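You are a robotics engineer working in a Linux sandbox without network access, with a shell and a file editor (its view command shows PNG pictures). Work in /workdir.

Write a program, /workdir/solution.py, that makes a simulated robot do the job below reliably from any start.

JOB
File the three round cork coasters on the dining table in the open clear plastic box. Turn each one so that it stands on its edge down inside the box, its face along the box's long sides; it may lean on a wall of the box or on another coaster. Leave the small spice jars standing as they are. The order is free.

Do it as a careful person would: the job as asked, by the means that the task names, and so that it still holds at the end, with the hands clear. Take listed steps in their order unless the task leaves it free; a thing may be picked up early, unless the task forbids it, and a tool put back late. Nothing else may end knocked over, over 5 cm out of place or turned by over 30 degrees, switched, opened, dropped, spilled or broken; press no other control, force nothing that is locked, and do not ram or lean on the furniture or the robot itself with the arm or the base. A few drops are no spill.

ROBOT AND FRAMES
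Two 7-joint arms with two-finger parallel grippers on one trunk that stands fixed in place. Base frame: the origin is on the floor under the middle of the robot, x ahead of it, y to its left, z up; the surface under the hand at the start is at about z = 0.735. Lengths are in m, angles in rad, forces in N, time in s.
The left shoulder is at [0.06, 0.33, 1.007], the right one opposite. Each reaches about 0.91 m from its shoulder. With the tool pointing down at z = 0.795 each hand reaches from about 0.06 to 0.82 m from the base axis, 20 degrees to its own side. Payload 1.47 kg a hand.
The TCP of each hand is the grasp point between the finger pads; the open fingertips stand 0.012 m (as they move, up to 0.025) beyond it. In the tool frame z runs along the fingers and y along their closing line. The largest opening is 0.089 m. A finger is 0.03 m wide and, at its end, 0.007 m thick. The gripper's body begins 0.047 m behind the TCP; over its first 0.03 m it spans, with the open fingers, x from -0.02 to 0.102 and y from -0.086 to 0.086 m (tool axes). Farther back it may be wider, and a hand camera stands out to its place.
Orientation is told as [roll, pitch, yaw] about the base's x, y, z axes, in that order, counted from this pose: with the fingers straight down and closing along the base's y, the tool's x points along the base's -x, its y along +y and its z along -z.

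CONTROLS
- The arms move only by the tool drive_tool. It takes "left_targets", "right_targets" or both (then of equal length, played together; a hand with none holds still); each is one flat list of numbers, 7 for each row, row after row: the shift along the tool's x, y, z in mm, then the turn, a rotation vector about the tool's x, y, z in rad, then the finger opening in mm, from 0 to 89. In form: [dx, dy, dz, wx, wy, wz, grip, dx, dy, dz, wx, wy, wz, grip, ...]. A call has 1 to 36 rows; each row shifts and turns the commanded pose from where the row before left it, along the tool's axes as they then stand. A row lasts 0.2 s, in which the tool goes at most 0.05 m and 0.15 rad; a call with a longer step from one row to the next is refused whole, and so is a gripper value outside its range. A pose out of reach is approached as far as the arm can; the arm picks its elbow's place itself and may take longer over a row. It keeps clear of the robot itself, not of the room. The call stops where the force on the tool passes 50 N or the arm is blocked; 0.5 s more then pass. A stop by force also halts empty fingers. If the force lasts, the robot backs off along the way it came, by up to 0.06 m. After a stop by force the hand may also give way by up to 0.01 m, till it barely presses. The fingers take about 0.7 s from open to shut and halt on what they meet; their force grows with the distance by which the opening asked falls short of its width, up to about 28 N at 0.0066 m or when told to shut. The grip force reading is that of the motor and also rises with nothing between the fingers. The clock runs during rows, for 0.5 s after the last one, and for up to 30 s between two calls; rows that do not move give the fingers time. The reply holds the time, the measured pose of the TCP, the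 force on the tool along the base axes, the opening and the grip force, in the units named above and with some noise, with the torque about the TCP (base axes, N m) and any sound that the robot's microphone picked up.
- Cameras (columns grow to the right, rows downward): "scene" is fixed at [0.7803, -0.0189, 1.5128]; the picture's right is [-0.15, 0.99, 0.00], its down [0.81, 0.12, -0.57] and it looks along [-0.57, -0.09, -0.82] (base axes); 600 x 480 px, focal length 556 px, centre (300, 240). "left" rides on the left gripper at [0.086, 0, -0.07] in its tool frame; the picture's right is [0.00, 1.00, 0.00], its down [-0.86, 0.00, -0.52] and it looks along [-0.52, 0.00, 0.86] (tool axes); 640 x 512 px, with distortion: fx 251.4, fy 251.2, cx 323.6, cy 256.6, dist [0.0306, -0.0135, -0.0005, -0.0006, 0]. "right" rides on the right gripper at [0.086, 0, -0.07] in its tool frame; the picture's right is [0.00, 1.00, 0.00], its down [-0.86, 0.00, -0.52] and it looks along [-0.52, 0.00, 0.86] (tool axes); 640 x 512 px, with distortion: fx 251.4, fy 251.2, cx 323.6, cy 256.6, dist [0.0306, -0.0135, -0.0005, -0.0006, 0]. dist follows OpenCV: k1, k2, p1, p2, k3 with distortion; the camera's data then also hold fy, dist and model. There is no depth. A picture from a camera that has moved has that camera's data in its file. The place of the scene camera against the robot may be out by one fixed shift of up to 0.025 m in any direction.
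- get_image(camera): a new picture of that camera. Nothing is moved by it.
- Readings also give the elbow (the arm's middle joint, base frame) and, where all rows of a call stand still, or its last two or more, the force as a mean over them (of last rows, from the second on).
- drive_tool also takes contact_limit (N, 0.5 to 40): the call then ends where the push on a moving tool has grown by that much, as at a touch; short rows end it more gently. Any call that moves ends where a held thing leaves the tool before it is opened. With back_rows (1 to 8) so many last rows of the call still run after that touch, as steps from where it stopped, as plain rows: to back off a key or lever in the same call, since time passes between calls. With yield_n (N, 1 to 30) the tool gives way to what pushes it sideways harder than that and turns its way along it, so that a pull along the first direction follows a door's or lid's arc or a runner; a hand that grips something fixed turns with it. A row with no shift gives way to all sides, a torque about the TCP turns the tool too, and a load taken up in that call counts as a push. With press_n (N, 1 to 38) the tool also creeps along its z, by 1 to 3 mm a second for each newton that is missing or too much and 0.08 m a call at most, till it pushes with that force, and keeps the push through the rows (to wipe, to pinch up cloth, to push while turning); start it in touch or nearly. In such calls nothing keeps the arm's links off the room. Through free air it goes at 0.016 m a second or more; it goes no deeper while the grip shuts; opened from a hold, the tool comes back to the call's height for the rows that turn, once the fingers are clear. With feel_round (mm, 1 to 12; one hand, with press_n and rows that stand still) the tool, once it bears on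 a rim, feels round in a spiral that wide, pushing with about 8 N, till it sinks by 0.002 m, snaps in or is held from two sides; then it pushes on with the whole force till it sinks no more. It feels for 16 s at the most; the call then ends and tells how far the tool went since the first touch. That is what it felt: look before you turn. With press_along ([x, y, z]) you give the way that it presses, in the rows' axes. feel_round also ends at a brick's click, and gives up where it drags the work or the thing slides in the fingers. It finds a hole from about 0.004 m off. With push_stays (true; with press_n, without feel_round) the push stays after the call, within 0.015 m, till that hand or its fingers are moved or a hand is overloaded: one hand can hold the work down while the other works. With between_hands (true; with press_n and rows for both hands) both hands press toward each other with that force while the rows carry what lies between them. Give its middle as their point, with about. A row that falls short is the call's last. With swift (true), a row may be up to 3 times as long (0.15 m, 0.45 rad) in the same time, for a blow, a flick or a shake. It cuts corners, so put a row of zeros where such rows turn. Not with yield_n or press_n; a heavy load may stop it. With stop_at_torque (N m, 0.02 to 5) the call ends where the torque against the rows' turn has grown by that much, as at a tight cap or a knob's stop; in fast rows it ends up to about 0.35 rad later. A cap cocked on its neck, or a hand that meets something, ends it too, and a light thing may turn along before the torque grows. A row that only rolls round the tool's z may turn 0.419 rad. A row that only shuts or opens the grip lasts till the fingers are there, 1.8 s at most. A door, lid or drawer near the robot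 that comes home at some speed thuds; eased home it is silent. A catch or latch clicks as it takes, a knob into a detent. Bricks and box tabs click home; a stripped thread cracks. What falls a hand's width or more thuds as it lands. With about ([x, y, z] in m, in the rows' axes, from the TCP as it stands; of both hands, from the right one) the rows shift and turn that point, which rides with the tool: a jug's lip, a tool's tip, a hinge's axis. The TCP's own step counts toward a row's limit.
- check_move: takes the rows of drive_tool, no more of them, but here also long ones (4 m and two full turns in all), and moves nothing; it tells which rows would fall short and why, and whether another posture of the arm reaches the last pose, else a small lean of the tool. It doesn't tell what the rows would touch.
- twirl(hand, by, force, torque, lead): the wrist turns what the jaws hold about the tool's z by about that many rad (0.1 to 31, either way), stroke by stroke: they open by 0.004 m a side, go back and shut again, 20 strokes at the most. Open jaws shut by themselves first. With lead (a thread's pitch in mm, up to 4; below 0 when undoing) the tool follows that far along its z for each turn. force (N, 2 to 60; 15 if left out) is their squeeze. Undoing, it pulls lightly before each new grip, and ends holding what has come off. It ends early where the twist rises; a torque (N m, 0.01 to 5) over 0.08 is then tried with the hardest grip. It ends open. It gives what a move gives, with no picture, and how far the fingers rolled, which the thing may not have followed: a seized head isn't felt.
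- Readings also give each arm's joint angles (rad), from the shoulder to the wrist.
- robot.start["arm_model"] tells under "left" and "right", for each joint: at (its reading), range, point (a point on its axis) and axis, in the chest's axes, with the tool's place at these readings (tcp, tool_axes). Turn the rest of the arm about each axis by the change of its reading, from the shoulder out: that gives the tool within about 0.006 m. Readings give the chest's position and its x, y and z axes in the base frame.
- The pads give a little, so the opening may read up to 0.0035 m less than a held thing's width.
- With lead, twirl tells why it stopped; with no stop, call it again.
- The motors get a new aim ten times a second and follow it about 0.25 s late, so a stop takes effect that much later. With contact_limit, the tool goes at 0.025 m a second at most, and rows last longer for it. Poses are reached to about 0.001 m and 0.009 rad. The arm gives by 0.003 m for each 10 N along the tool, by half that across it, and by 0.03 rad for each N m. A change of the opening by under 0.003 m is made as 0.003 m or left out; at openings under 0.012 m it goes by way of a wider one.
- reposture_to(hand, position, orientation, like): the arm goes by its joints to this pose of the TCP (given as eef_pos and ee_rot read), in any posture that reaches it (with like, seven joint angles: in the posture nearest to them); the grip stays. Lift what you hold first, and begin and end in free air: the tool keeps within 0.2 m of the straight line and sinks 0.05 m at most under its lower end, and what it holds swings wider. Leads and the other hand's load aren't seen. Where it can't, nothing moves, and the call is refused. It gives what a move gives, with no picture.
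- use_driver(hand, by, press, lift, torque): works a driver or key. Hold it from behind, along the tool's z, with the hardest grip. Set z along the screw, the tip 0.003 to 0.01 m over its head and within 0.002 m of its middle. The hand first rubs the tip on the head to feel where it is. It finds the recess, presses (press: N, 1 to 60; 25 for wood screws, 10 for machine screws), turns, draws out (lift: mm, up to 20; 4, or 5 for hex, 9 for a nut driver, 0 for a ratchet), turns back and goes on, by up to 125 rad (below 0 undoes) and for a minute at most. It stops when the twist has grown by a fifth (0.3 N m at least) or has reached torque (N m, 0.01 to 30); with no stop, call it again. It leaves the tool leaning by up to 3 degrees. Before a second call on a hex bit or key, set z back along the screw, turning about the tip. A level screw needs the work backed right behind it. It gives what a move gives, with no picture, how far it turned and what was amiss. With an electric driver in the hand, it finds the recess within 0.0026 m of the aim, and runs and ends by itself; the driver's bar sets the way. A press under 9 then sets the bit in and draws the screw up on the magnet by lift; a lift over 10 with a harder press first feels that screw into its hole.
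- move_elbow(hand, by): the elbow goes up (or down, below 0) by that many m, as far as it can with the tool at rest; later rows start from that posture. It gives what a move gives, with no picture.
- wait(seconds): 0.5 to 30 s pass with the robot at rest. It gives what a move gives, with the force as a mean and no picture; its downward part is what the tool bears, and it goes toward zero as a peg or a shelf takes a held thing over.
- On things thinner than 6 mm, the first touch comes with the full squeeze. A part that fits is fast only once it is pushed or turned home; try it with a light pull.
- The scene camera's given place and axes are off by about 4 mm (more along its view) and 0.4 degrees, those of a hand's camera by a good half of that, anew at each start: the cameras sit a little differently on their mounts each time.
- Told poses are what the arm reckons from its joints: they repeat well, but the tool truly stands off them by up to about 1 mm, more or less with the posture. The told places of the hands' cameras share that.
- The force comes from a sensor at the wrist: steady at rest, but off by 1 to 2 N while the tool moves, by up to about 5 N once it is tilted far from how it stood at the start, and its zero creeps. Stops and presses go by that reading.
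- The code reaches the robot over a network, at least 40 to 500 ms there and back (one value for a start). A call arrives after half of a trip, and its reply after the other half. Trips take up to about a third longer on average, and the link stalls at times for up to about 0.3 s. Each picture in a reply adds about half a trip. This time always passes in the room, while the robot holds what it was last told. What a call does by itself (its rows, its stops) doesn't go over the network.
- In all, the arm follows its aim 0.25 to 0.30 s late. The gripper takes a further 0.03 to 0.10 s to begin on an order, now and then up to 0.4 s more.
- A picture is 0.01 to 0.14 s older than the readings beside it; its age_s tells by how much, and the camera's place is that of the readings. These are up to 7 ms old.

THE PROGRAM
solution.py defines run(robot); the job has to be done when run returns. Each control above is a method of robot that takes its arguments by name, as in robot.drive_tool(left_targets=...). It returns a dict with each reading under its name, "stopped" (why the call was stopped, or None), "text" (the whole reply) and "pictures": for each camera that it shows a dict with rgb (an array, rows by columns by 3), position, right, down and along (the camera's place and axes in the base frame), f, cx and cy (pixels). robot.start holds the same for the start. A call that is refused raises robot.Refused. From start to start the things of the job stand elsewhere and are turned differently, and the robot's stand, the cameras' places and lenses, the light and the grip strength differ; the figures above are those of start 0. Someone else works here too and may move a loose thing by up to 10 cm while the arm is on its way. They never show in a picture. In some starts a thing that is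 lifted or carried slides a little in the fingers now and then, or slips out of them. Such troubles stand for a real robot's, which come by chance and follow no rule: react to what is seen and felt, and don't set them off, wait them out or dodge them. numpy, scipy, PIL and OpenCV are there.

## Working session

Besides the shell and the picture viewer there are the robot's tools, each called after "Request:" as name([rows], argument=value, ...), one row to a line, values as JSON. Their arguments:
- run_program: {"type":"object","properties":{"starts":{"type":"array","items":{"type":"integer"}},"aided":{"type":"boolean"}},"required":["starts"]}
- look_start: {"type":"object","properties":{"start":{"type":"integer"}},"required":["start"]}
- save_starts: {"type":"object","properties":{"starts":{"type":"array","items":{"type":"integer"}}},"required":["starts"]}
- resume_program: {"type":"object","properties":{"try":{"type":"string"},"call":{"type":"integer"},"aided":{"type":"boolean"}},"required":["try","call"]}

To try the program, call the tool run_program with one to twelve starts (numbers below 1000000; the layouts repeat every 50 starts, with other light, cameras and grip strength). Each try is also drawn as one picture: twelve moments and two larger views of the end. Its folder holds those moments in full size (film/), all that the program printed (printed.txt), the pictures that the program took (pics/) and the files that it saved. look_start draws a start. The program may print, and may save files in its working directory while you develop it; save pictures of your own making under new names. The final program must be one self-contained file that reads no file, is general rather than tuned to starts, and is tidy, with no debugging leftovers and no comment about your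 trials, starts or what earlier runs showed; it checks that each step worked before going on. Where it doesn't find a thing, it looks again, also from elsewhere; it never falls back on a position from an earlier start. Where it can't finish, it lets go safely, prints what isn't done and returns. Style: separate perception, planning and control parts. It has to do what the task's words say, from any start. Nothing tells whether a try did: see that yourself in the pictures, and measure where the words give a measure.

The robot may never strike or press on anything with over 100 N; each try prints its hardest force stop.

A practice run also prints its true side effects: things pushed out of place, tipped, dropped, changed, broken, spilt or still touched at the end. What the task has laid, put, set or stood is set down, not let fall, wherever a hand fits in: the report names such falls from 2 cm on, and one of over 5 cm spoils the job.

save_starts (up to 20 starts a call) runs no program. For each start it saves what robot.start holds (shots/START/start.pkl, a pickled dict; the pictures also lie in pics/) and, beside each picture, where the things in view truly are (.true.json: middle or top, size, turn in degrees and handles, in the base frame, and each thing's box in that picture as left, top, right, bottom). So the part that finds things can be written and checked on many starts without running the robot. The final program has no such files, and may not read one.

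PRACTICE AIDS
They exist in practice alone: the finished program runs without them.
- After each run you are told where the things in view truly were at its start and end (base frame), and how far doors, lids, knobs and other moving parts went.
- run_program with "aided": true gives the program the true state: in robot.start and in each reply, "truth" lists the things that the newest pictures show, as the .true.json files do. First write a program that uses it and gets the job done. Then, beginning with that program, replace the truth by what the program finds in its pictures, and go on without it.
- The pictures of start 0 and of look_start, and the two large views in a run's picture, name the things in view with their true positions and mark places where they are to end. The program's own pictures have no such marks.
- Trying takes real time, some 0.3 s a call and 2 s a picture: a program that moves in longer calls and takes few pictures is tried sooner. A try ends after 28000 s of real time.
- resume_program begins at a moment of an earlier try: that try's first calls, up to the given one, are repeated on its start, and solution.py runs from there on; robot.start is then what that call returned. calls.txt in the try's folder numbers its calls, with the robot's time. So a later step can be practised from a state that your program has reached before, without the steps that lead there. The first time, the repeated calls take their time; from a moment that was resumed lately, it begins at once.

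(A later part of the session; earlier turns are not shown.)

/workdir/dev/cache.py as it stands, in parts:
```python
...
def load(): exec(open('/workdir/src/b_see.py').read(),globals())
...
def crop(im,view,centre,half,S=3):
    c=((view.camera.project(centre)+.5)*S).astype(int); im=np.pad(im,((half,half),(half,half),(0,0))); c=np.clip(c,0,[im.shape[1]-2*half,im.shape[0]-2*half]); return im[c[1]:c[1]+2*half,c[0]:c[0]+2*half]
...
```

View /workdir/runs/050_start333/film.png

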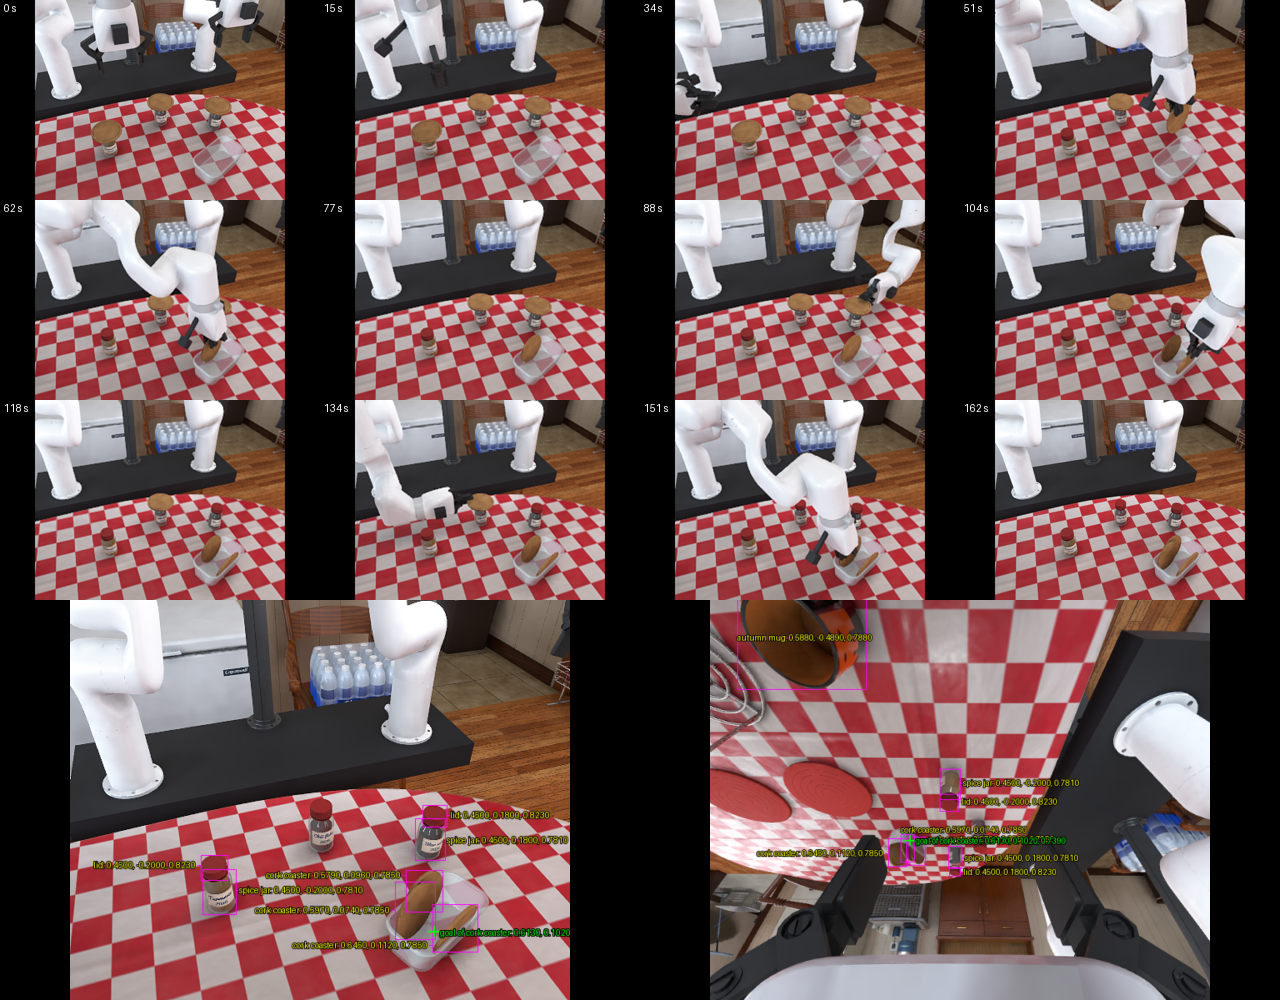

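Request:
run_program(starts=[335,336,337,338,339,340,342,343,344,345,346,348])

```text
start 335: the program ran to its end; ended at 165 s after 67 calls; force stops 0; side effects: none; picture: runs/051_start335/film.png
truly, at the start (base frame, m): cork coaster middle [0.37, -0.05, 0.834], turned 90.0 degrees; food box top [0.669, 0.034, 0.739], turned -86.0 degrees; cork coaster middle [0.45, 0.13, 0.834], turned 90.0 degrees; cork coaster middle [0.45, -0.25, 0.834], turned 90.0 degrees; spice jar middle [0.45, 0.13, 0.781], turned 90.0 degrees; food box middle [0.669, 0.034, 0.765], turned -86.0 degrees; spice jar middle [0.45, -0.25, 0.781], turned 90.0 degrees; spice jar middle [0.37, -0.05, 0.781], turned 90.0 degrees
truly, at the end (base frame, m): cork coaster middle [0.692, 0.056, 0.786], turned 32.0 degrees; food box top [0.668, 0.035, 0.739], turned -85.0 degrees; cork coaster middle [0.702, 0.027, 0.785], turned -50.0 degrees; cork coaster middle [0.634, 0.043, 0.786], turned -62.0 degrees; lid middle [0.45, -0.25, 0.823], turned 90.0 degrees; spice jar middle [0.45, -0.25, 0.781], turned 90.0 degrees; autumn mug middle [0.588, -0.539, 0.788], turned -130.0 degrees; lid middle [0.45, 0.13, 0.823], turned 90.0 degrees; spice jar middle [0.45, 0.13, 0.781], turned 90.0 degrees; plastic tub middle [0.445, -0.76, 0.805], turned 90.0 degrees; oilcloth clip middle [0.232, -0.63, 0.723], turned 90.0 degrees; lid middle [0.37, -0.05, 0.823], turned 90.0 degrees
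All coasters stand in the box.

start 336: the program ran to its end; ended at 164 s after 66 calls; force stops 0; side effects: none; picture: runs/051_start336/film.png
truly, at the start (base frame, m): cork coaster middle [0.37, 0.05, 0.834], turned 90.0 degrees; food box top [0.51, -0.006, 0.739], turned 124.0 degrees; cork coaster middle [0.45, 0.23, 0.834], turned 90.0 degrees; cork coaster middle [0.45, -0.15, 0.834], turned 90.0 degrees; spice jar middle [0.45, -0.15, 0.781], turned 90.0 degrees; spice jar middle [0.45, 0.23, 0.781], turned 90.0 degrees; spice jar middle [0.37, 0.05, 0.781], turned 90.0 degrees; food box middle [0.51, -0.006, 0.765], turned 124.0 degrees; autumn mug middle [0.588, -0.439, 0.788], turned -130.0 degrees; plastic box lid middle [0.625, -0.575, 0.988], turned 130.0 degrees
truly, at the end (base frame, m): cork coaster middle [0.502, -0.038, 0.785], turned 75.0 degrees; food box top [0.51, -0.006, 0.739], turned 124.0 degrees; cork coaster middle [0.543, 0.006, 0.786], turned -33.0 degrees; cork coaster middle [0.478, -0.019, 0.785], turned -12.0 degrees; lid middle [0.45, 0.23, 0.823], turned 90.0 degrees; autumn mug middle [0.588, -0.439, 0.788], turned -130.0 degrees; spice jar middle [0.45, 0.23, 0.781], turned 90.0 degrees; plastic tub middle [0.445, -0.66, 0.805], turned 90.0 degrees; lid middle [0.45, -0.15, 0.823], turned 90.0 degrees; spice jar middle [0.45, -0.15, 0.781], turned 90.0 degrees; oilcloth clip middle [0.232, -0.53, 0.723], turned 90.0 degrees; steel roasting pan middle [0.71, -0.675, 0.937], turned 130.0 degrees; lid middle [0.37, 0.05, 0.823], turned 90.0 degrees; copper roasting pan middle [0.71, -0.675, 0.859], turned 130.0 degrees
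All coasters stand in the box.

start 337: the program ran to its end; ended at 268 s after 97 calls; force stops 0; side effects: none; picture: runs/051_start337/film.png
truly, at the start (base frame, m): cork coaster middle [0.37, -0.05, 0.834], turned 90.0 degrees; food box top [0.616, 0.13, 0.739], turned 144.0 degrees; cork coaster middle [0.45, 0.13, 0.834], turned 90.0 degrees; cork coaster middle [0.45, -0.25, 0.834], turned 90.0 degrees; spice jar middle [0.45, 0.13, 0.781], turned 90.0 degrees; spice jar middle [0.45, -0.25, 0.781], turned 90.0 degrees; spice jar middle [0.37, -0.05, 0.781], turned 90.0 degrees; food box middle [0.616, 0.13, 0.765], turned 144.0 degrees; round trivet middle [0.772, -0.189, 0.739], turned 90.0 degrees
truly, at the end (base frame, m): cork coaster middle [0.591, 0.107, 0.785], turned 8.0 degrees; food box top [0.616, 0.13, 0.739], turned 144.0 degrees; cork coaster middle [0.64, 0.154, 0.785], turned 2.0 degrees; cork coaster middle [0.618, 0.162, 0.785], turned 138.0 degrees; lid middle [0.45, -0.25, 0.823], turned 90.0 degrees; spice jar middle [0.45, -0.25, 0.781], turned 90.0 degrees; plastic box lid middle [0.625, -0.675, 0.988], turned 130.0 degrees; autumn mug middle [0.588, -0.539, 0.788], turned -130.0 degrees; lid middle [0.45, 0.13, 0.823], turned 90.0 degrees; spice jar middle [0.45, 0.13, 0.781], turned 90.0 degrees; plastic tub middle [0.445, -0.76, 0.805], turned 90.0 degrees; oilcloth clip middle [0.232, -0.63, 0.723], turned 90.0 degrees; lid middle [0.37, -0.05, 0.823], turned 90.0 degrees
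Setback: the right hand was stopped: stopped in row 21 (right hand): the held thing left the tool; the commanded pose is now the measured one.
All coasters stand in the box.

start 338: the program ran to its end; ended at 164 s after 68 calls; force stops 0; side effects: none; picture: runs/051_start338/film.png
truly, at the start (base frame, m): cork coaster middle [0.37, 0.0, 0.834], turned 90.0 degrees; food box top [0.583, 0.089, 0.739], turned -56.0 degrees; cork coaster middle [0.45, 0.18, 0.834], turned 90.0 degrees; cork coaster middle [0.45, -0.2, 0.834], turned 90.0 degrees; spice jar middle [0.45, 0.18, 0.781], turned 90.0 degrees; spice jar middle [0.45, -0.2, 0.781], turned 90.0 degrees; spice jar middle [0.37, 0.0, 0.781], turned 90.0 degrees; food box middle [0.583, 0.089, 0.765], turned -56.0 degrees; autumn mug middle [0.588, -0.489, 0.788], turned -130.0 degrees
truly, at the end (base frame, m): cork coaster middle [0.617, 0.095, 0.785], turned 170.0 degrees; food box top [0.583, 0.09, 0.739], turned -55.0 degrees; cork coaster middle [0.596, 0.115, 0.785], turned 100.0 degrees; cork coaster middle [0.553, 0.074, 0.785], turned -11.0 degrees; lid middle [0.45, -0.2, 0.823], turned 90.0 degrees; autumn mug middle [0.588, -0.489, 0.788], turned -130.0 degrees; lid middle [0.45, 0.18, 0.823], turned 90.0 degrees; spice jar middle [0.45, -0.2, 0.781], turned 90.0 degrees; spice jar middle [0.45, 0.18, 0.781], turned 90.0 degrees
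All coasters stand in the box.

start 339: the program ran to its end; ended at 173 s after 69 calls; force stops 0; side effects: none; picture: runs/051_start339/film.png
truly, at the start (base frame, m): cork coaster middle [0.37, 0.0, 0.834], turned 90.0 degrees; food box top [0.614, 0.128, 0.739], turned -156.0 degrees; cork coaster middle [0.45, 0.18, 0.834], turned 90.0 degrees; cork coaster middle [0.45, -0.2, 0.834], turned 90.0 degrees; spice jar middle [0.45, 0.18, 0.781], turned 90.0 degrees; spice jar middle [0.45, -0.2, 0.781], turned 90.0 degrees; spice jar middle [0.37, 0.0, 0.781], turned 90.0 degrees; food box middle [0.614, 0.128, 0.765], turned -156.0 degrees; autumn mug middle [0.588, -0.489, 0.788], turned -130.0 degrees; round trivet middle [0.772, -0.139, 0.739], turned 90.0 degrees
truly, at the end (base frame, m): cork coaster middle [0.611, 0.163, 0.786], turned 11.0 degrees; food box top [0.614, 0.129, 0.739], turned -156.0 degrees; cork coaster middle [0.588, 0.146, 0.786], turned -166.0 degrees; cork coaster middle [0.62, 0.094, 0.786], turned 35.0 degrees; lid middle [0.45, -0.2, 0.823], turned 90.0 degrees; autumn mug middle [0.588, -0.489, 0.788], turned -130.0 degrees; lid middle [0.45, 0.18, 0.823], turned 90.0 degrees; spice jar middle [0.45, -0.2, 0.781], turned 90.0 degrees; spice jar middle [0.45, 0.18, 0.781], turned 90.0 degrees; plastic tub middle [0.445, -0.71, 0.805], turned 90.0 degrees; oilcloth clip middle [0.232, -0.58, 0.723], turned 90.0 degrees
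All coasters stand in the box.

start 340: the program ran to its end; ended at 171 s after 69 calls; force stops 0; side effects: none; picture: runs/051_start340/film.png
truly, at the start (base frame, m): cork coaster middle [0.37, 0.05, 0.834], turned 90.0 degrees; food box top [0.553, 0.12, 0.739], turned 3.0 degrees; cork coaster middle [0.45, 0.23, 0.834], turned 90.0 degrees; cork coaster middle [0.45, -0.15, 0.834], turned 90.0 degrees; spice jar middle [0.45, -0.15, 0.781], turned 90.0 degrees; spice jar middle [0.37, 0.05, 0.781], turned 90.0 degrees; spice jar middle [0.45, 0.23, 0.781], turned 90.0 degrees; food box middle [0.553, 0.12, 0.765], turned 3.0 degrees; round trivet middle [0.772, -0.089, 0.739], turned 90.0 degrees; autumn mug middle [0.588, -0.439, 0.788], turned -130.0 degrees
truly, at the end (base frame, m): cork coaster middle [0.572, 0.094, 0.786], turned -55.0 degrees; food box top [0.554, 0.12, 0.739], turned 4.0 degrees; cork coaster middle [0.561, 0.154, 0.786], turned 171.0 degrees; cork coaster middle [0.546, 0.086, 0.785], turned 15.0 degrees; lid middle [0.45, 0.23, 0.823], turned 90.0 degrees; autumn mug middle [0.588, -0.439, 0.788], turned -130.0 degrees; spice jar middle [0.45, 0.23, 0.781], turned 90.0 degrees; lid middle [0.45, -0.15, 0.823], turned 90.0 degrees; spice jar middle [0.45, -0.15, 0.781], turned 90.0 degrees; oilcloth clip middle [0.232, -0.53, 0.723], turned 90.0 degrees; lid middle [0.37, 0.05, 0.823], turned 90.0 degrees; copper roasting pan middle [0.71, -0.675, 0.859], turned 130.0 degrees; food box middle [0.554, 0.12, 0.765], turned 4.0 degrees
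All coasters stand in the box.

start 342: the program ran to its end; ended at 157 s after 69 calls; force stops 0; side effects: none; picture: runs/051_start342/film.png
truly, at the start (base frame, m): cork coaster middle [0.37, 0.05, 0.834], turned 90.0 degrees; food box top [0.529, 0.083, 0.739], turned -179.0 degrees; cork coaster middle [0.45, 0.23, 0.834], turned 90.0 degrees; cork coaster middle [0.45, -0.15, 0.834], turned 90.0 degrees; spice jar middle [0.45, 0.23, 0.781], turned 90.0 degrees; spice jar middle [0.45, -0.15, 0.781], turned 90.0 degrees; spice jar middle [0.37, 0.05, 0.781], turned 90.0 degrees; food box middle [0.529, 0.083, 0.765], turned -179.0 degrees; round trivet middle [0.772, -0.089, 0.739], turned 90.0 degrees; autumn mug middle [0.588, -0.439, 0.788], turned -130.0 degrees; paper towel stand middle [0.848, -0.365, 0.887], turned 130.0 degrees
truly, at the end (base frame, m): cork coaster middle [0.533, 0.116, 0.785], turned -14.0 degrees; food box top [0.529, 0.083, 0.739], turned -178.0 degrees; cork coaster middle [0.547, 0.058, 0.786], turned -169.0 degrees; cork coaster middle [0.518, 0.05, 0.785], turned 12.0 degrees; lid middle [0.45, 0.23, 0.823], turned 90.0 degrees; autumn mug middle [0.588, -0.439, 0.788], turned -130.0 degrees; spice jar middle [0.45, 0.23, 0.781], turned 90.0 degrees; lid middle [0.45, -0.15, 0.823], turned 90.0 degrees; spice jar middle [0.45, -0.15, 0.781], turned 90.0 degrees; oilcloth clip middle [0.232, -0.53, 0.723], turned 90.0 degrees; steel roasting pan middle [0.71, -0.675, 0.937], turned 130.0 degrees; lid middle [0.37, 0.05, 0.823], turned 90.0 degrees; copper roasting pan middle [0.71, -0.675, 0.859], turned 130.0 degrees
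All coasters stand in the box.

start 343: the program ran to its end; ended at 166 s after 69 calls; force stops 0; side effects: none; picture: runs/051_start343/film.png
truly, at the start (base frame, m): cork coaster middle [0.37, 0.0, 0.834], turned 90.0 degrees; food box top [0.589, 0.15, 0.739], turned 177.0 degrees; cork coaster middle [0.45, 0.18, 0.834], turned 90.0 degrees; cork coaster middle [0.45, -0.2, 0.834], turned 90.0 degrees; spice jar middle [0.45, 0.18, 0.781], turned 90.0 degrees; spice jar middle [0.45, -0.2, 0.781], turned 90.0 degrees; spice jar middle [0.37, 0.0, 0.781], turned 90.0 degrees; food box middle [0.589, 0.15, 0.765], turned 177.0 degrees
truly, at the end (base frame, m): cork coaster middle [0.601, 0.123, 0.785], turned -138.0 degrees; food box top [0.59, 0.15, 0.739], turned 178.0 degrees; cork coaster middle [0.598, 0.183, 0.785], turned 164.0 degrees; cork coaster middle [0.578, 0.117, 0.785], turned 13.0 degrees; lid middle [0.45, -0.2, 0.823], turned 90.0 degrees; autumn mug middle [0.588, -0.489, 0.788], turned -130.0 degrees; lid middle [0.45, 0.18, 0.823], turned 90.0 degrees; spice jar middle [0.45, -0.2, 0.781], turned 90.0 degrees; spice jar middle [0.45, 0.18, 0.781], turned 90.0 degrees; food box middle [0.59, 0.15, 0.765], turned 178.0 degrees
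All coasters stand in the box.

start 344: the program ran to its end; ended at 167 s after 70 calls; force stops 0; side effects: none; picture: runs/051_start344/film.png
truly, at the start (base frame, m): cork coaster middle [0.37, 0.0, 0.834], turned 90.0 degrees; food box top [0.733, 0.067, 0.739], turned -162.0 degrees; cork coaster middle [0.45, 0.18, 0.834], turned 90.0 degrees; cork coaster middle [0.45, -0.2, 0.834], turned 90.0 degrees; spice jar middle [0.45, 0.18, 0.781], turned 90.0 degrees; spice jar middle [0.45, -0.2, 0.781], turned 90.0 degrees; food box middle [0.733, 0.067, 0.765], turned -162.0 degrees; autumn mug middle [0.588, -0.489, 0.788], turned -130.0 degrees; spice jar middle [0.37, 0.0, 0.781], turned 90.0 degrees; round trivet middle [0.772, -0.139, 0.739], turned 90.0 degrees; paper towel stand middle [0.848, -0.415, 0.887], turned 130.0 degrees
truly, at the end (base frame, m): cork coaster middle [0.706, 0.086, 0.785], turned 158.0 degrees; food box top [0.734, 0.069, 0.739], turned -162.0 degrees; cork coaster middle [0.733, 0.104, 0.786], turned -172.0 degrees; cork coaster middle [0.737, 0.035, 0.785], turned 27.0 degrees; lid middle [0.45, -0.2, 0.823], turned 90.0 degrees; autumn mug middle [0.588, -0.489, 0.788], turned -130.0 degrees; lid middle [0.45, 0.18, 0.823], turned 90.0 degrees; spice jar middle [0.45, -0.2, 0.781], turned 90.0 degrees; spice jar middle [0.45, 0.18, 0.781], turned 90.0 degrees; oilcloth clip middle [0.232, -0.58, 0.723], turned 90.0 degrees
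All coasters stand in the box.

start 345: the program ran to its end; ended at 148 s after 66 calls; force stops 0; side effects: none; picture: runs/051_start345/film.png
truly, at the start (base frame, m): cork coaster middle [0.37, 0.0, 0.834], turned 90.0 degrees; food box top [0.614, 0.2, 0.739], turned 67.0 degrees; cork coaster middle [0.45, 0.18, 0.834], turned 90.0 degrees; cork coaster middle [0.45, -0.2, 0.834], turned 90.0 degrees; spice jar middle [0.45, -0.2, 0.781], turned 90.0 degrees; spice jar middle [0.45, 0.18, 0.781], turned 90.0 degrees; spice jar middle [0.37, 0.0, 0.781], turned 90.0 degrees; food box middle [0.614, 0.2, 0.765], turned 67.0 degrees
truly, at the end (base frame, m): cork coaster middle [0.646, 0.206, 0.785], turned 24.0 degrees; food box top [0.615, 0.197, 0.739], turned 68.0 degrees; cork coaster middle [0.587, 0.218, 0.785], turned -126.0 degrees; cork coaster middle [0.643, 0.178, 0.785], turned -159.0 degrees; lid middle [0.45, -0.2, 0.823], turned 90.0 degrees; autumn mug middle [0.588, -0.489, 0.788], turned -130.0 degrees; lid middle [0.45, 0.18, 0.823], turned 90.0 degrees; spice jar middle [0.45, -0.2, 0.781], turned 90.0 degrees; spice jar middle [0.45, 0.18, 0.781], turned 90.0 degrees; plastic tub middle [0.445, -0.71, 0.805], turned 90.0 degrees; oilcloth clip middle [0.232, -0.58, 0.723], turned 90.0 degrees; food box middle [0.615, 0.197, 0.765], turned 68.0 degrees
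All coasters stand in the box.

start 346: the program ran to its end; ended at 161 s after 67 calls; force stops 0; side effects: none; picture: runs/051_start346/film.png
truly, at the start (base frame, m): cork coaster middle [0.37, 0.0, 0.834], turned 90.0 degrees; food box top [0.636, 0.068, 0.739], turned 141.0 degrees; cork coaster middle [0.45, 0.18, 0.834], turned 90.0 degrees; cork coaster middle [0.45, -0.2, 0.834], turned 90.0 degrees; spice jar middle [0.45, 0.18, 0.781], turned 90.0 degrees; spice jar middle [0.45, -0.2, 0.781], turned 90.0 degrees; food box middle [0.636, 0.068, 0.765], turned 141.0 degrees; spice jar middle [0.37, 0.0, 0.781], turned 90.0 degrees
truly, at the end (base frame, m): cork coaster middle [0.638, 0.1, 0.785], turned 99.0 degrees; food box top [0.636, 0.068, 0.739], turned 141.0 degrees; cork coaster middle [0.665, 0.088, 0.786], turned -14.0 degrees; cork coaster middle [0.608, 0.047, 0.785], turned -25.0 degrees; plastic box lid middle [0.625, -0.625, 0.988], turned 130.0 degrees; lid middle [0.45, -0.2, 0.823], turned 90.0 degrees; autumn mug middle [0.588, -0.489, 0.788], turned -130.0 degrees; lid middle [0.45, 0.18, 0.823], turned 90.0 degrees; spice jar middle [0.45, -0.2, 0.781], turned 90.0 degrees; spice jar middle [0.45, 0.18, 0.781], turned 90.0 degrees; plastic tub middle [0.445, -0.71, 0.805], turned 90.0 degrees; oilcloth clip middle [0.232, -0.58, 0.723], turned 90.0 degrees; steel roasting pan middle [0.71, -0.725, 0.937], turned 130.0 degrees
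All coasters stand in the box.

start 348: the program ran to its end; ended at 167 s after 68 calls; force stops 0; side effects: none; picture: runs/051_start348/film.png
truly, at the start (base frame, m): cork coaster middle [0.37, 0.0, 0.834], turned 90.0 degrees; food box top [0.702, 0.103, 0.739], turned -81.0 degrees; cork coaster middle [0.45, 0.18, 0.834], turned 90.0 degrees; cork coaster middle [0.45, -0.2, 0.834], turned 90.0 degrees; spice jar middle [0.45, -0.2, 0.781], turned 90.0 degrees; spice jar middle [0.45, 0.18, 0.781], turned 90.0 degrees; spice jar middle [0.37, 0.0, 0.781], turned 90.0 degrees; food box middle [0.702, 0.103, 0.765], turned -81.0 degrees
truly, at the end (base frame, m): cork coaster middle [0.668, 0.11, 0.786], turned -106.0 degrees; food box top [0.702, 0.103, 0.739], turned -81.0 degrees; cork coaster middle [0.735, 0.095, 0.785], turned -59.0 degrees; cork coaster middle [0.68, 0.081, 0.785], turned 91.0 degrees; lid middle [0.45, -0.2, 0.823], turned 90.0 degrees; lid middle [0.45, 0.18, 0.823], turned 90.0 degrees; autumn mug middle [0.588, -0.489, 0.788], turned -130.0 degrees; spice jar middle [0.45, -0.2, 0.781], turned 90.0 degrees; spice jar middle [0.45, 0.18, 0.781], turned 90.0 degrees
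All coasters stand in the box.
```

View /workdir/runs/051_start337/film.png

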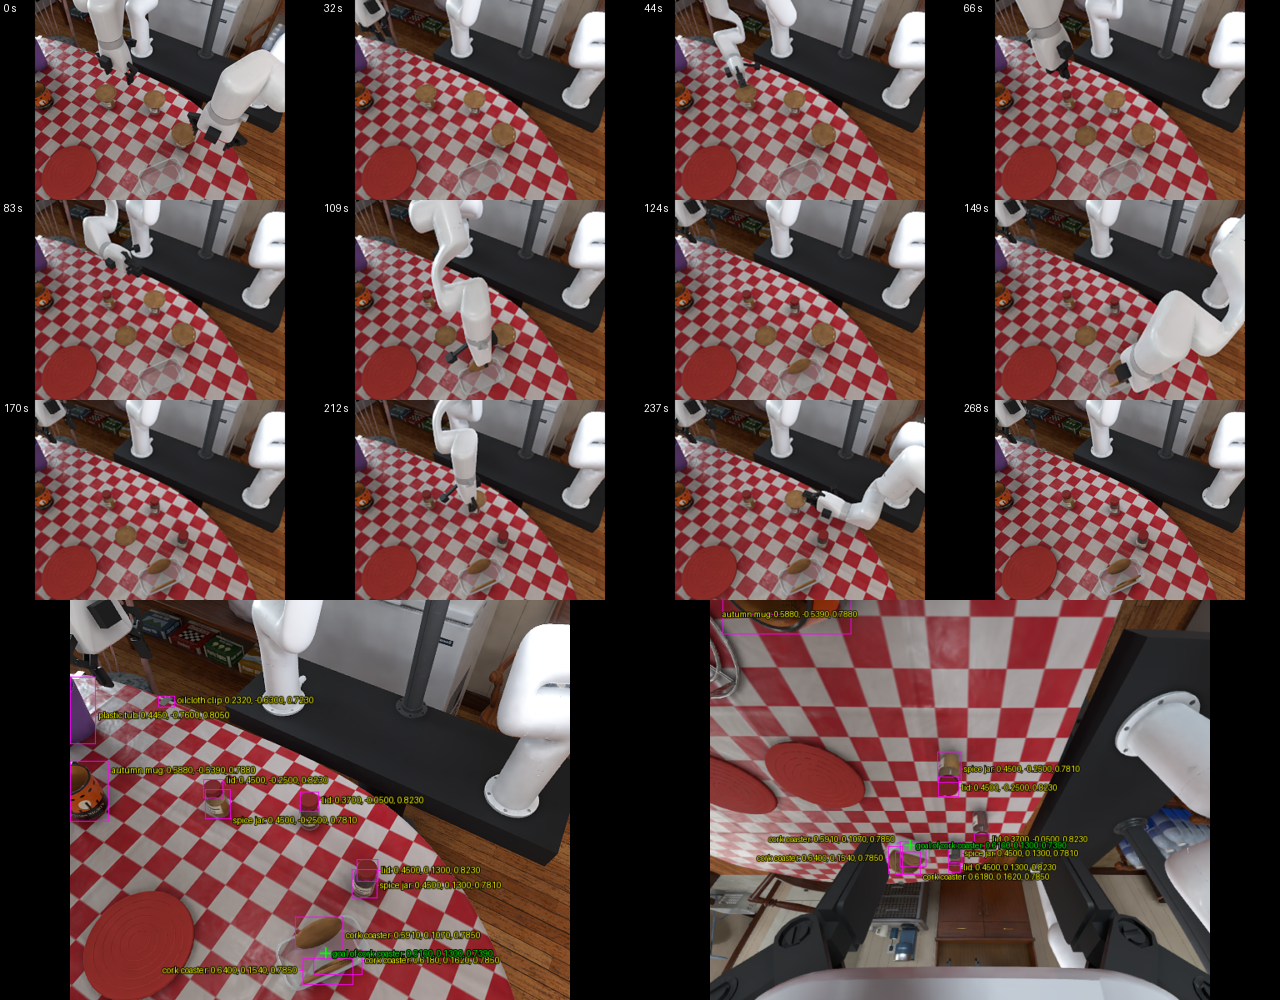

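```bash
cd /workdir && md5sum solution.py && cat runs/051_start337/printed.txt && ls runs/051_start337 runs/051_start337/pics | head -80 && cut -c1-170 runs/051_start337/calls.txt
```

```text
53d75d35f860740e65d523bd6e023852  solution.py
Setback: the right hand was stopped: stopped in row 21 (right hand): the held thing left the tool; the commanded pose is now the measured one.
All coasters stand in the box.
runs/051_start337:
calls.txt
film
film.png
pics
printed.txt
solution.py

runs/051_start337/pics:
000_left.json
000_left.png
000_right.json
000_right.png
000_scene.json
000_scene.png
003_left.json
003_left.png
007_right.json
007_right.png
013_right.json
013_right.png
015_right.json
015_right.png
026_left.json
026_left.png
030_right.json
030_right.png
036_right.json
036_right.png
038_right.json
038_right.png
045_right.json
045_right.png
047_right.json
047_right.png
056_right.json
056_right.png
062_left.json
062_left.png
064_left.json
064_left.png
070_left.json
070_left.png
073_left.json
073_left.png
081_left.json
081_left.png
086_right.json
086_right.png
104_left.json
104_left.png
106_left.json
106_left.png
112_left.json
112_left.png
114_left.json
114_left.png
123_left.json
123_left.png
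1 6.3 s reposture_to
2 6.7 s get_image
3 9.7 s reposture_to
4 15.7 s reposture_to
5 16.2 s get_image
6 18.9 s reposture_to
7 31.6 s drive_tool
8 37.8 s drive_tool
9 38.3 s get_image
10 40.6 s drive_tool
11 41.1 s get_image
12 44.2 s drive_tool
13 46.0 s drive_tool
14 48.0 s drive_tool
15 53.2 s drive_tool
16 54.4 s reposture_to
17 57.4 s reposture_to
18 59.8 s reposture_to
19 60.4 s get_image
20 62.9 s reposture_to
21 65.8 s reposture_to
22 66.3 s get_image
23 69.6 s reposture_to
24 78.0 s drive_tool
25 83.4 s drive_tool
26 83.8 s get_image
27 86.1 s drive_tool
28 86.6 s get_image
29 89.7 s drive_tool
30 91.5 s drive_tool
31 93.5 s drive_tool
32 101.7 s drive_tool
33 102.2 s get_image
34 105.1 s drive_tool
35 105.6 s get_image
36 108.9 s drive_tool
37 112.7 s drive_tool
38 114.3 s drive_tool
39 116.3 s drive_tool
40 118.1 s drive_tool
41 120.1 s drive_tool
42 120.6 s get_image
43 124.0 s reposture_to
44 127.5 s drive_tool
45 133.3 s drive_tool
46 133.7 s get_image
47 136.0 s drive_tool
48 136.6 s get_image
49 139.7 s drive_tool
50 141.5 s drive_tool
51 143.5 s drive_tool
52 148.6 s drive_tool
53 149.0 s get_image
54 151.8 s drive_tool
55 152.2 s get_image
56 155.5 s drive_tool
57 158.7 s drive_tool
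58 160.3 s drive_tool
59 162.3 s drive_tool
60 164.1 s drive_tool
61 166.0 s drive_tool
62 166.6 s get_image
63 170.4 s reposture_to
64 173.3 s drive_tool
65 176.8 s drive_tool
66 177.3 s get_image
67 185.9 s drive_tool
68 189.5 s drive_tool
69 190.7 s drive_tool
70 192.9 s drive_tool
71 199.5 s drive_tool
72 205.3 s drive_tool
73 208.7 s drive_tool
74 211.9 s drive_tool
75 213.5 s drive_tool
76 217.5 s drive_tool
77 220.2 s reposture_to
78 224.5 s drive_tool
79 230.5 s drive_tool
80 230.9 s get_image
81 233.2 s drive_tool
82 233.7 s get_image
83 236.7 s drive_tool
84 238.6 s drive_tool
85 240.6 s drive_tool
86 245.6 s drive_tool
87 246.0 s get_image
88 248.8 s drive_tool
89 249.3 s get_image
90 252.6 s drive_tool
91 255.6 s drive_tool
92 257.3 s drive_tool
93 259.3 s drive_tool
94 261.1 s drive_tool
95 263.1 s drive_tool
96 263.6 s get_image
97 267.7 s reposture_to
```

Request:
run_program(starts=[349])

```text
start 349: the program ran to its end; ended at 142 s after 66 calls; force stops 0; side effects: none; picture: runs/052_start349/film.png
truly, at the start (base frame, m): cork coaster middle [0.37, 0.05, 0.834], turned 90.0 degrees; food box top [0.552, 0.002, 0.739], turned 124.0 degrees; cork coaster middle [0.45, 0.23, 0.834], turned 90.0 degrees; cork coaster middle [0.45, -0.15, 0.834], turned 90.0 degrees; spice jar middle [0.45, 0.23, 0.781], turned 90.0 degrees; spice jar middle [0.37, 0.05, 0.781], turned 90.0 degrees; spice jar middle [0.45, -0.15, 0.781], turned 90.0 degrees; food box middle [0.552, 0.002, 0.765], turned 124.0 degrees; autumn mug middle [0.588, -0.439, 0.788], turned -130.0 degrees
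truly, at the end (base frame, m): cork coaster middle [0.565, 0.033, 0.785], turned 85.0 degrees; food box top [0.552, 0.004, 0.739], turned 124.0 degrees; cork coaster middle [0.586, 0.015, 0.786], turned -35.0 degrees; cork coaster middle [0.521, -0.01, 0.785], turned -20.0 degrees; lid middle [0.45, 0.23, 0.823], turned 90.0 degrees; autumn mug middle [0.588, -0.439, 0.788], turned -130.0 degrees; spice jar middle [0.45, 0.23, 0.781], turned 90.0 degrees; plastic tub middle [0.445, -0.66, 0.805], turned 90.0 degrees; lid middle [0.45, -0.15, 0.823], turned 90.0 degrees; spice jar middle [0.45, -0.15, 0.781], turned 90.0 degrees; oilcloth clip middle [0.232, -0.53, 0.723], turned 90.0 degrees; steel roasting pan middle [0.71, -0.675, 0.937], turned 130.0 degrees; lid middle [0.37, 0.05, 0.823], turned 90.0 degrees; copper roasting pan middle [0.71, -0.675, 0.859], turned 130.0 degrees
All coasters stand in the box.
```

```bash
cd /workdir && ls runs/052_start349/film && cat > dev/end_sheet.py <<'EOF'
import glob, json, os, sys
import numpy as np
from PIL import Image, ImageDraw
ends = {338:(.583,.09),339:(.614,.129),340:(.554,.12),342:(.529,.083),343:(.59,.15),344:(.734,.069),
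        345:(.615,.197),346:(.636,.068),348:(.702,.103),349:(.552,.004),337:(.616,.13),336:(.51,-.006)}
sheet = Image.new('RGB', (4*330, 3*330))
for i, (s, xy) in enumerate(sorted(ends.items())):
    d = sorted(glob.glob(f'runs/05[12]_start{s}'))[-1]
    js = sorted(f for f in glob.glob(d + '/pics/*.json') if 'true' not in f)[-1]
    c = json.load(open(js))
    im = Image.open(js[:-5] + '.png').convert('RGB')
    p = np.array([*xy, .775]) - np.array(c['position'])
    z = p @ np.array(c['along'])
    u = c['cx'] + c['f'] * (p @ np.array(c['right'])) / z
    v = c['cy'] + c['f'] * (p @ np.array(c['down'])) / z
    r = c['f'] * .125 / z
    t = im.crop((int(u-r), int(v-r), int(u+r), int(v+r))).resize((328, 328), Image.LANCZOS)
    ImageDraw.Draw(t).text((4, 4), f'{s} {os.path.basename(js)[:-5]}', fill=(255, 255, 0))
    sheet.paste(t, (i % 4 * 330, i // 4 * 330))
sheet.save('dev/end_sheet.png')
EOF
python3 dev/end_sheet.py && grep -L "Setback" runs/04[789]_*/printed.txt runs/05[012]_*/printed.txt | wc -l && grep -l "Setback" runs/04[789]_*/printed.txt runs/05[012]_*/printed.txt; for f in runs/04[789]_*/solution.py runs/05[012]_*/solution.py; do md5sum < $f; done | sort | uniq -c
```

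```text
00_0s.png
01_14s.png
02_31s.png
03_44s.png
04_58s.png
05_72s.png
06_78s.png
07_92s.png
08_103s.png
09_118s.png
10_133s.png
11_142s.png
48
runs/048_start315/printed.txt
runs/051_start337/printed.txt
     50 53d75d35f860740e65d523bd6e023852  -
```

View /workdir/dev/end_sheet.png

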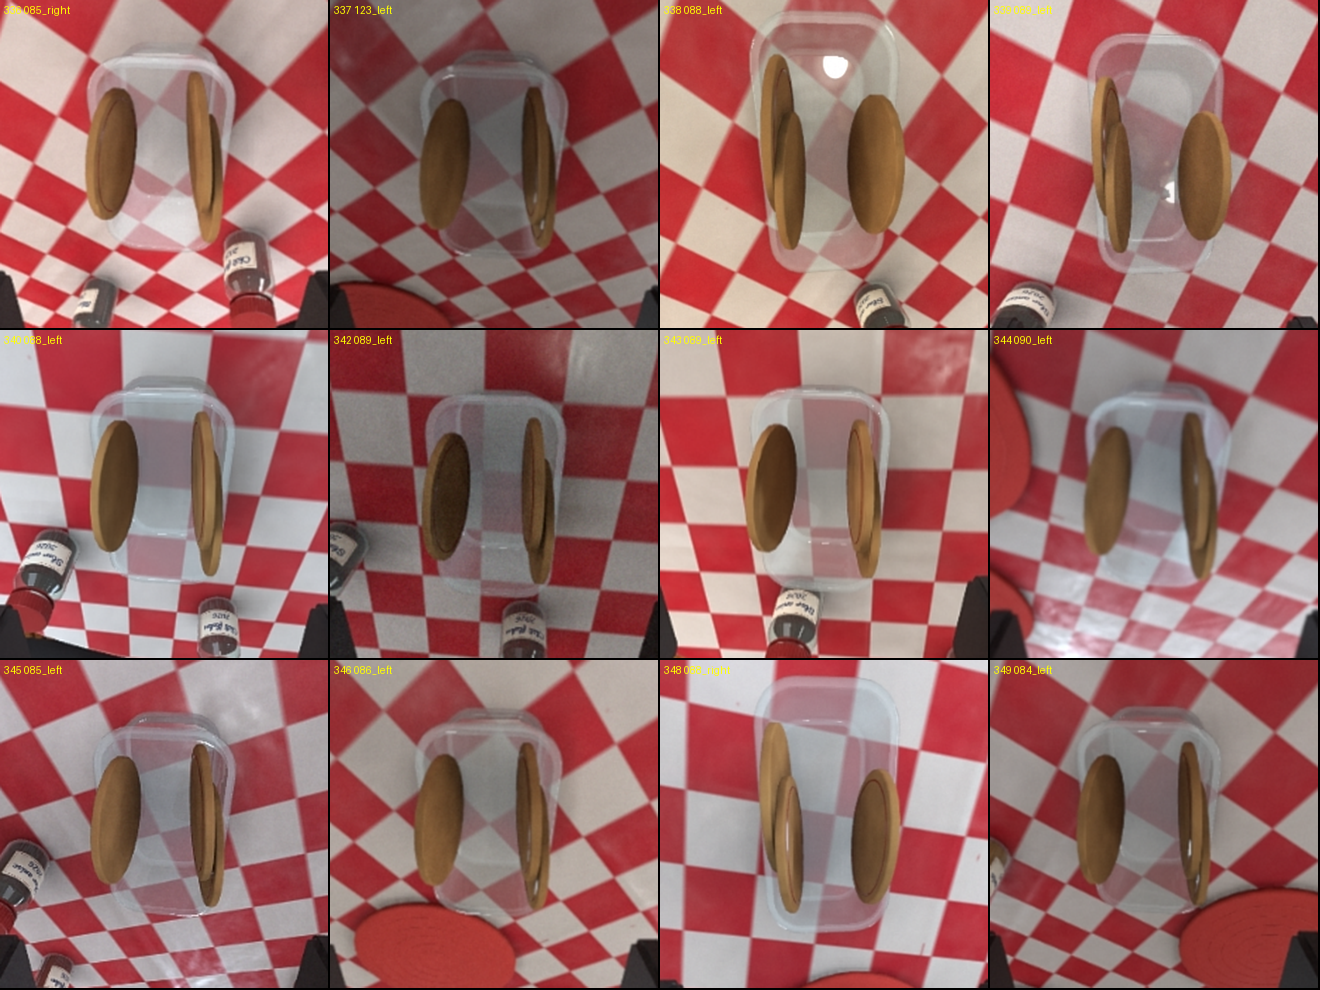

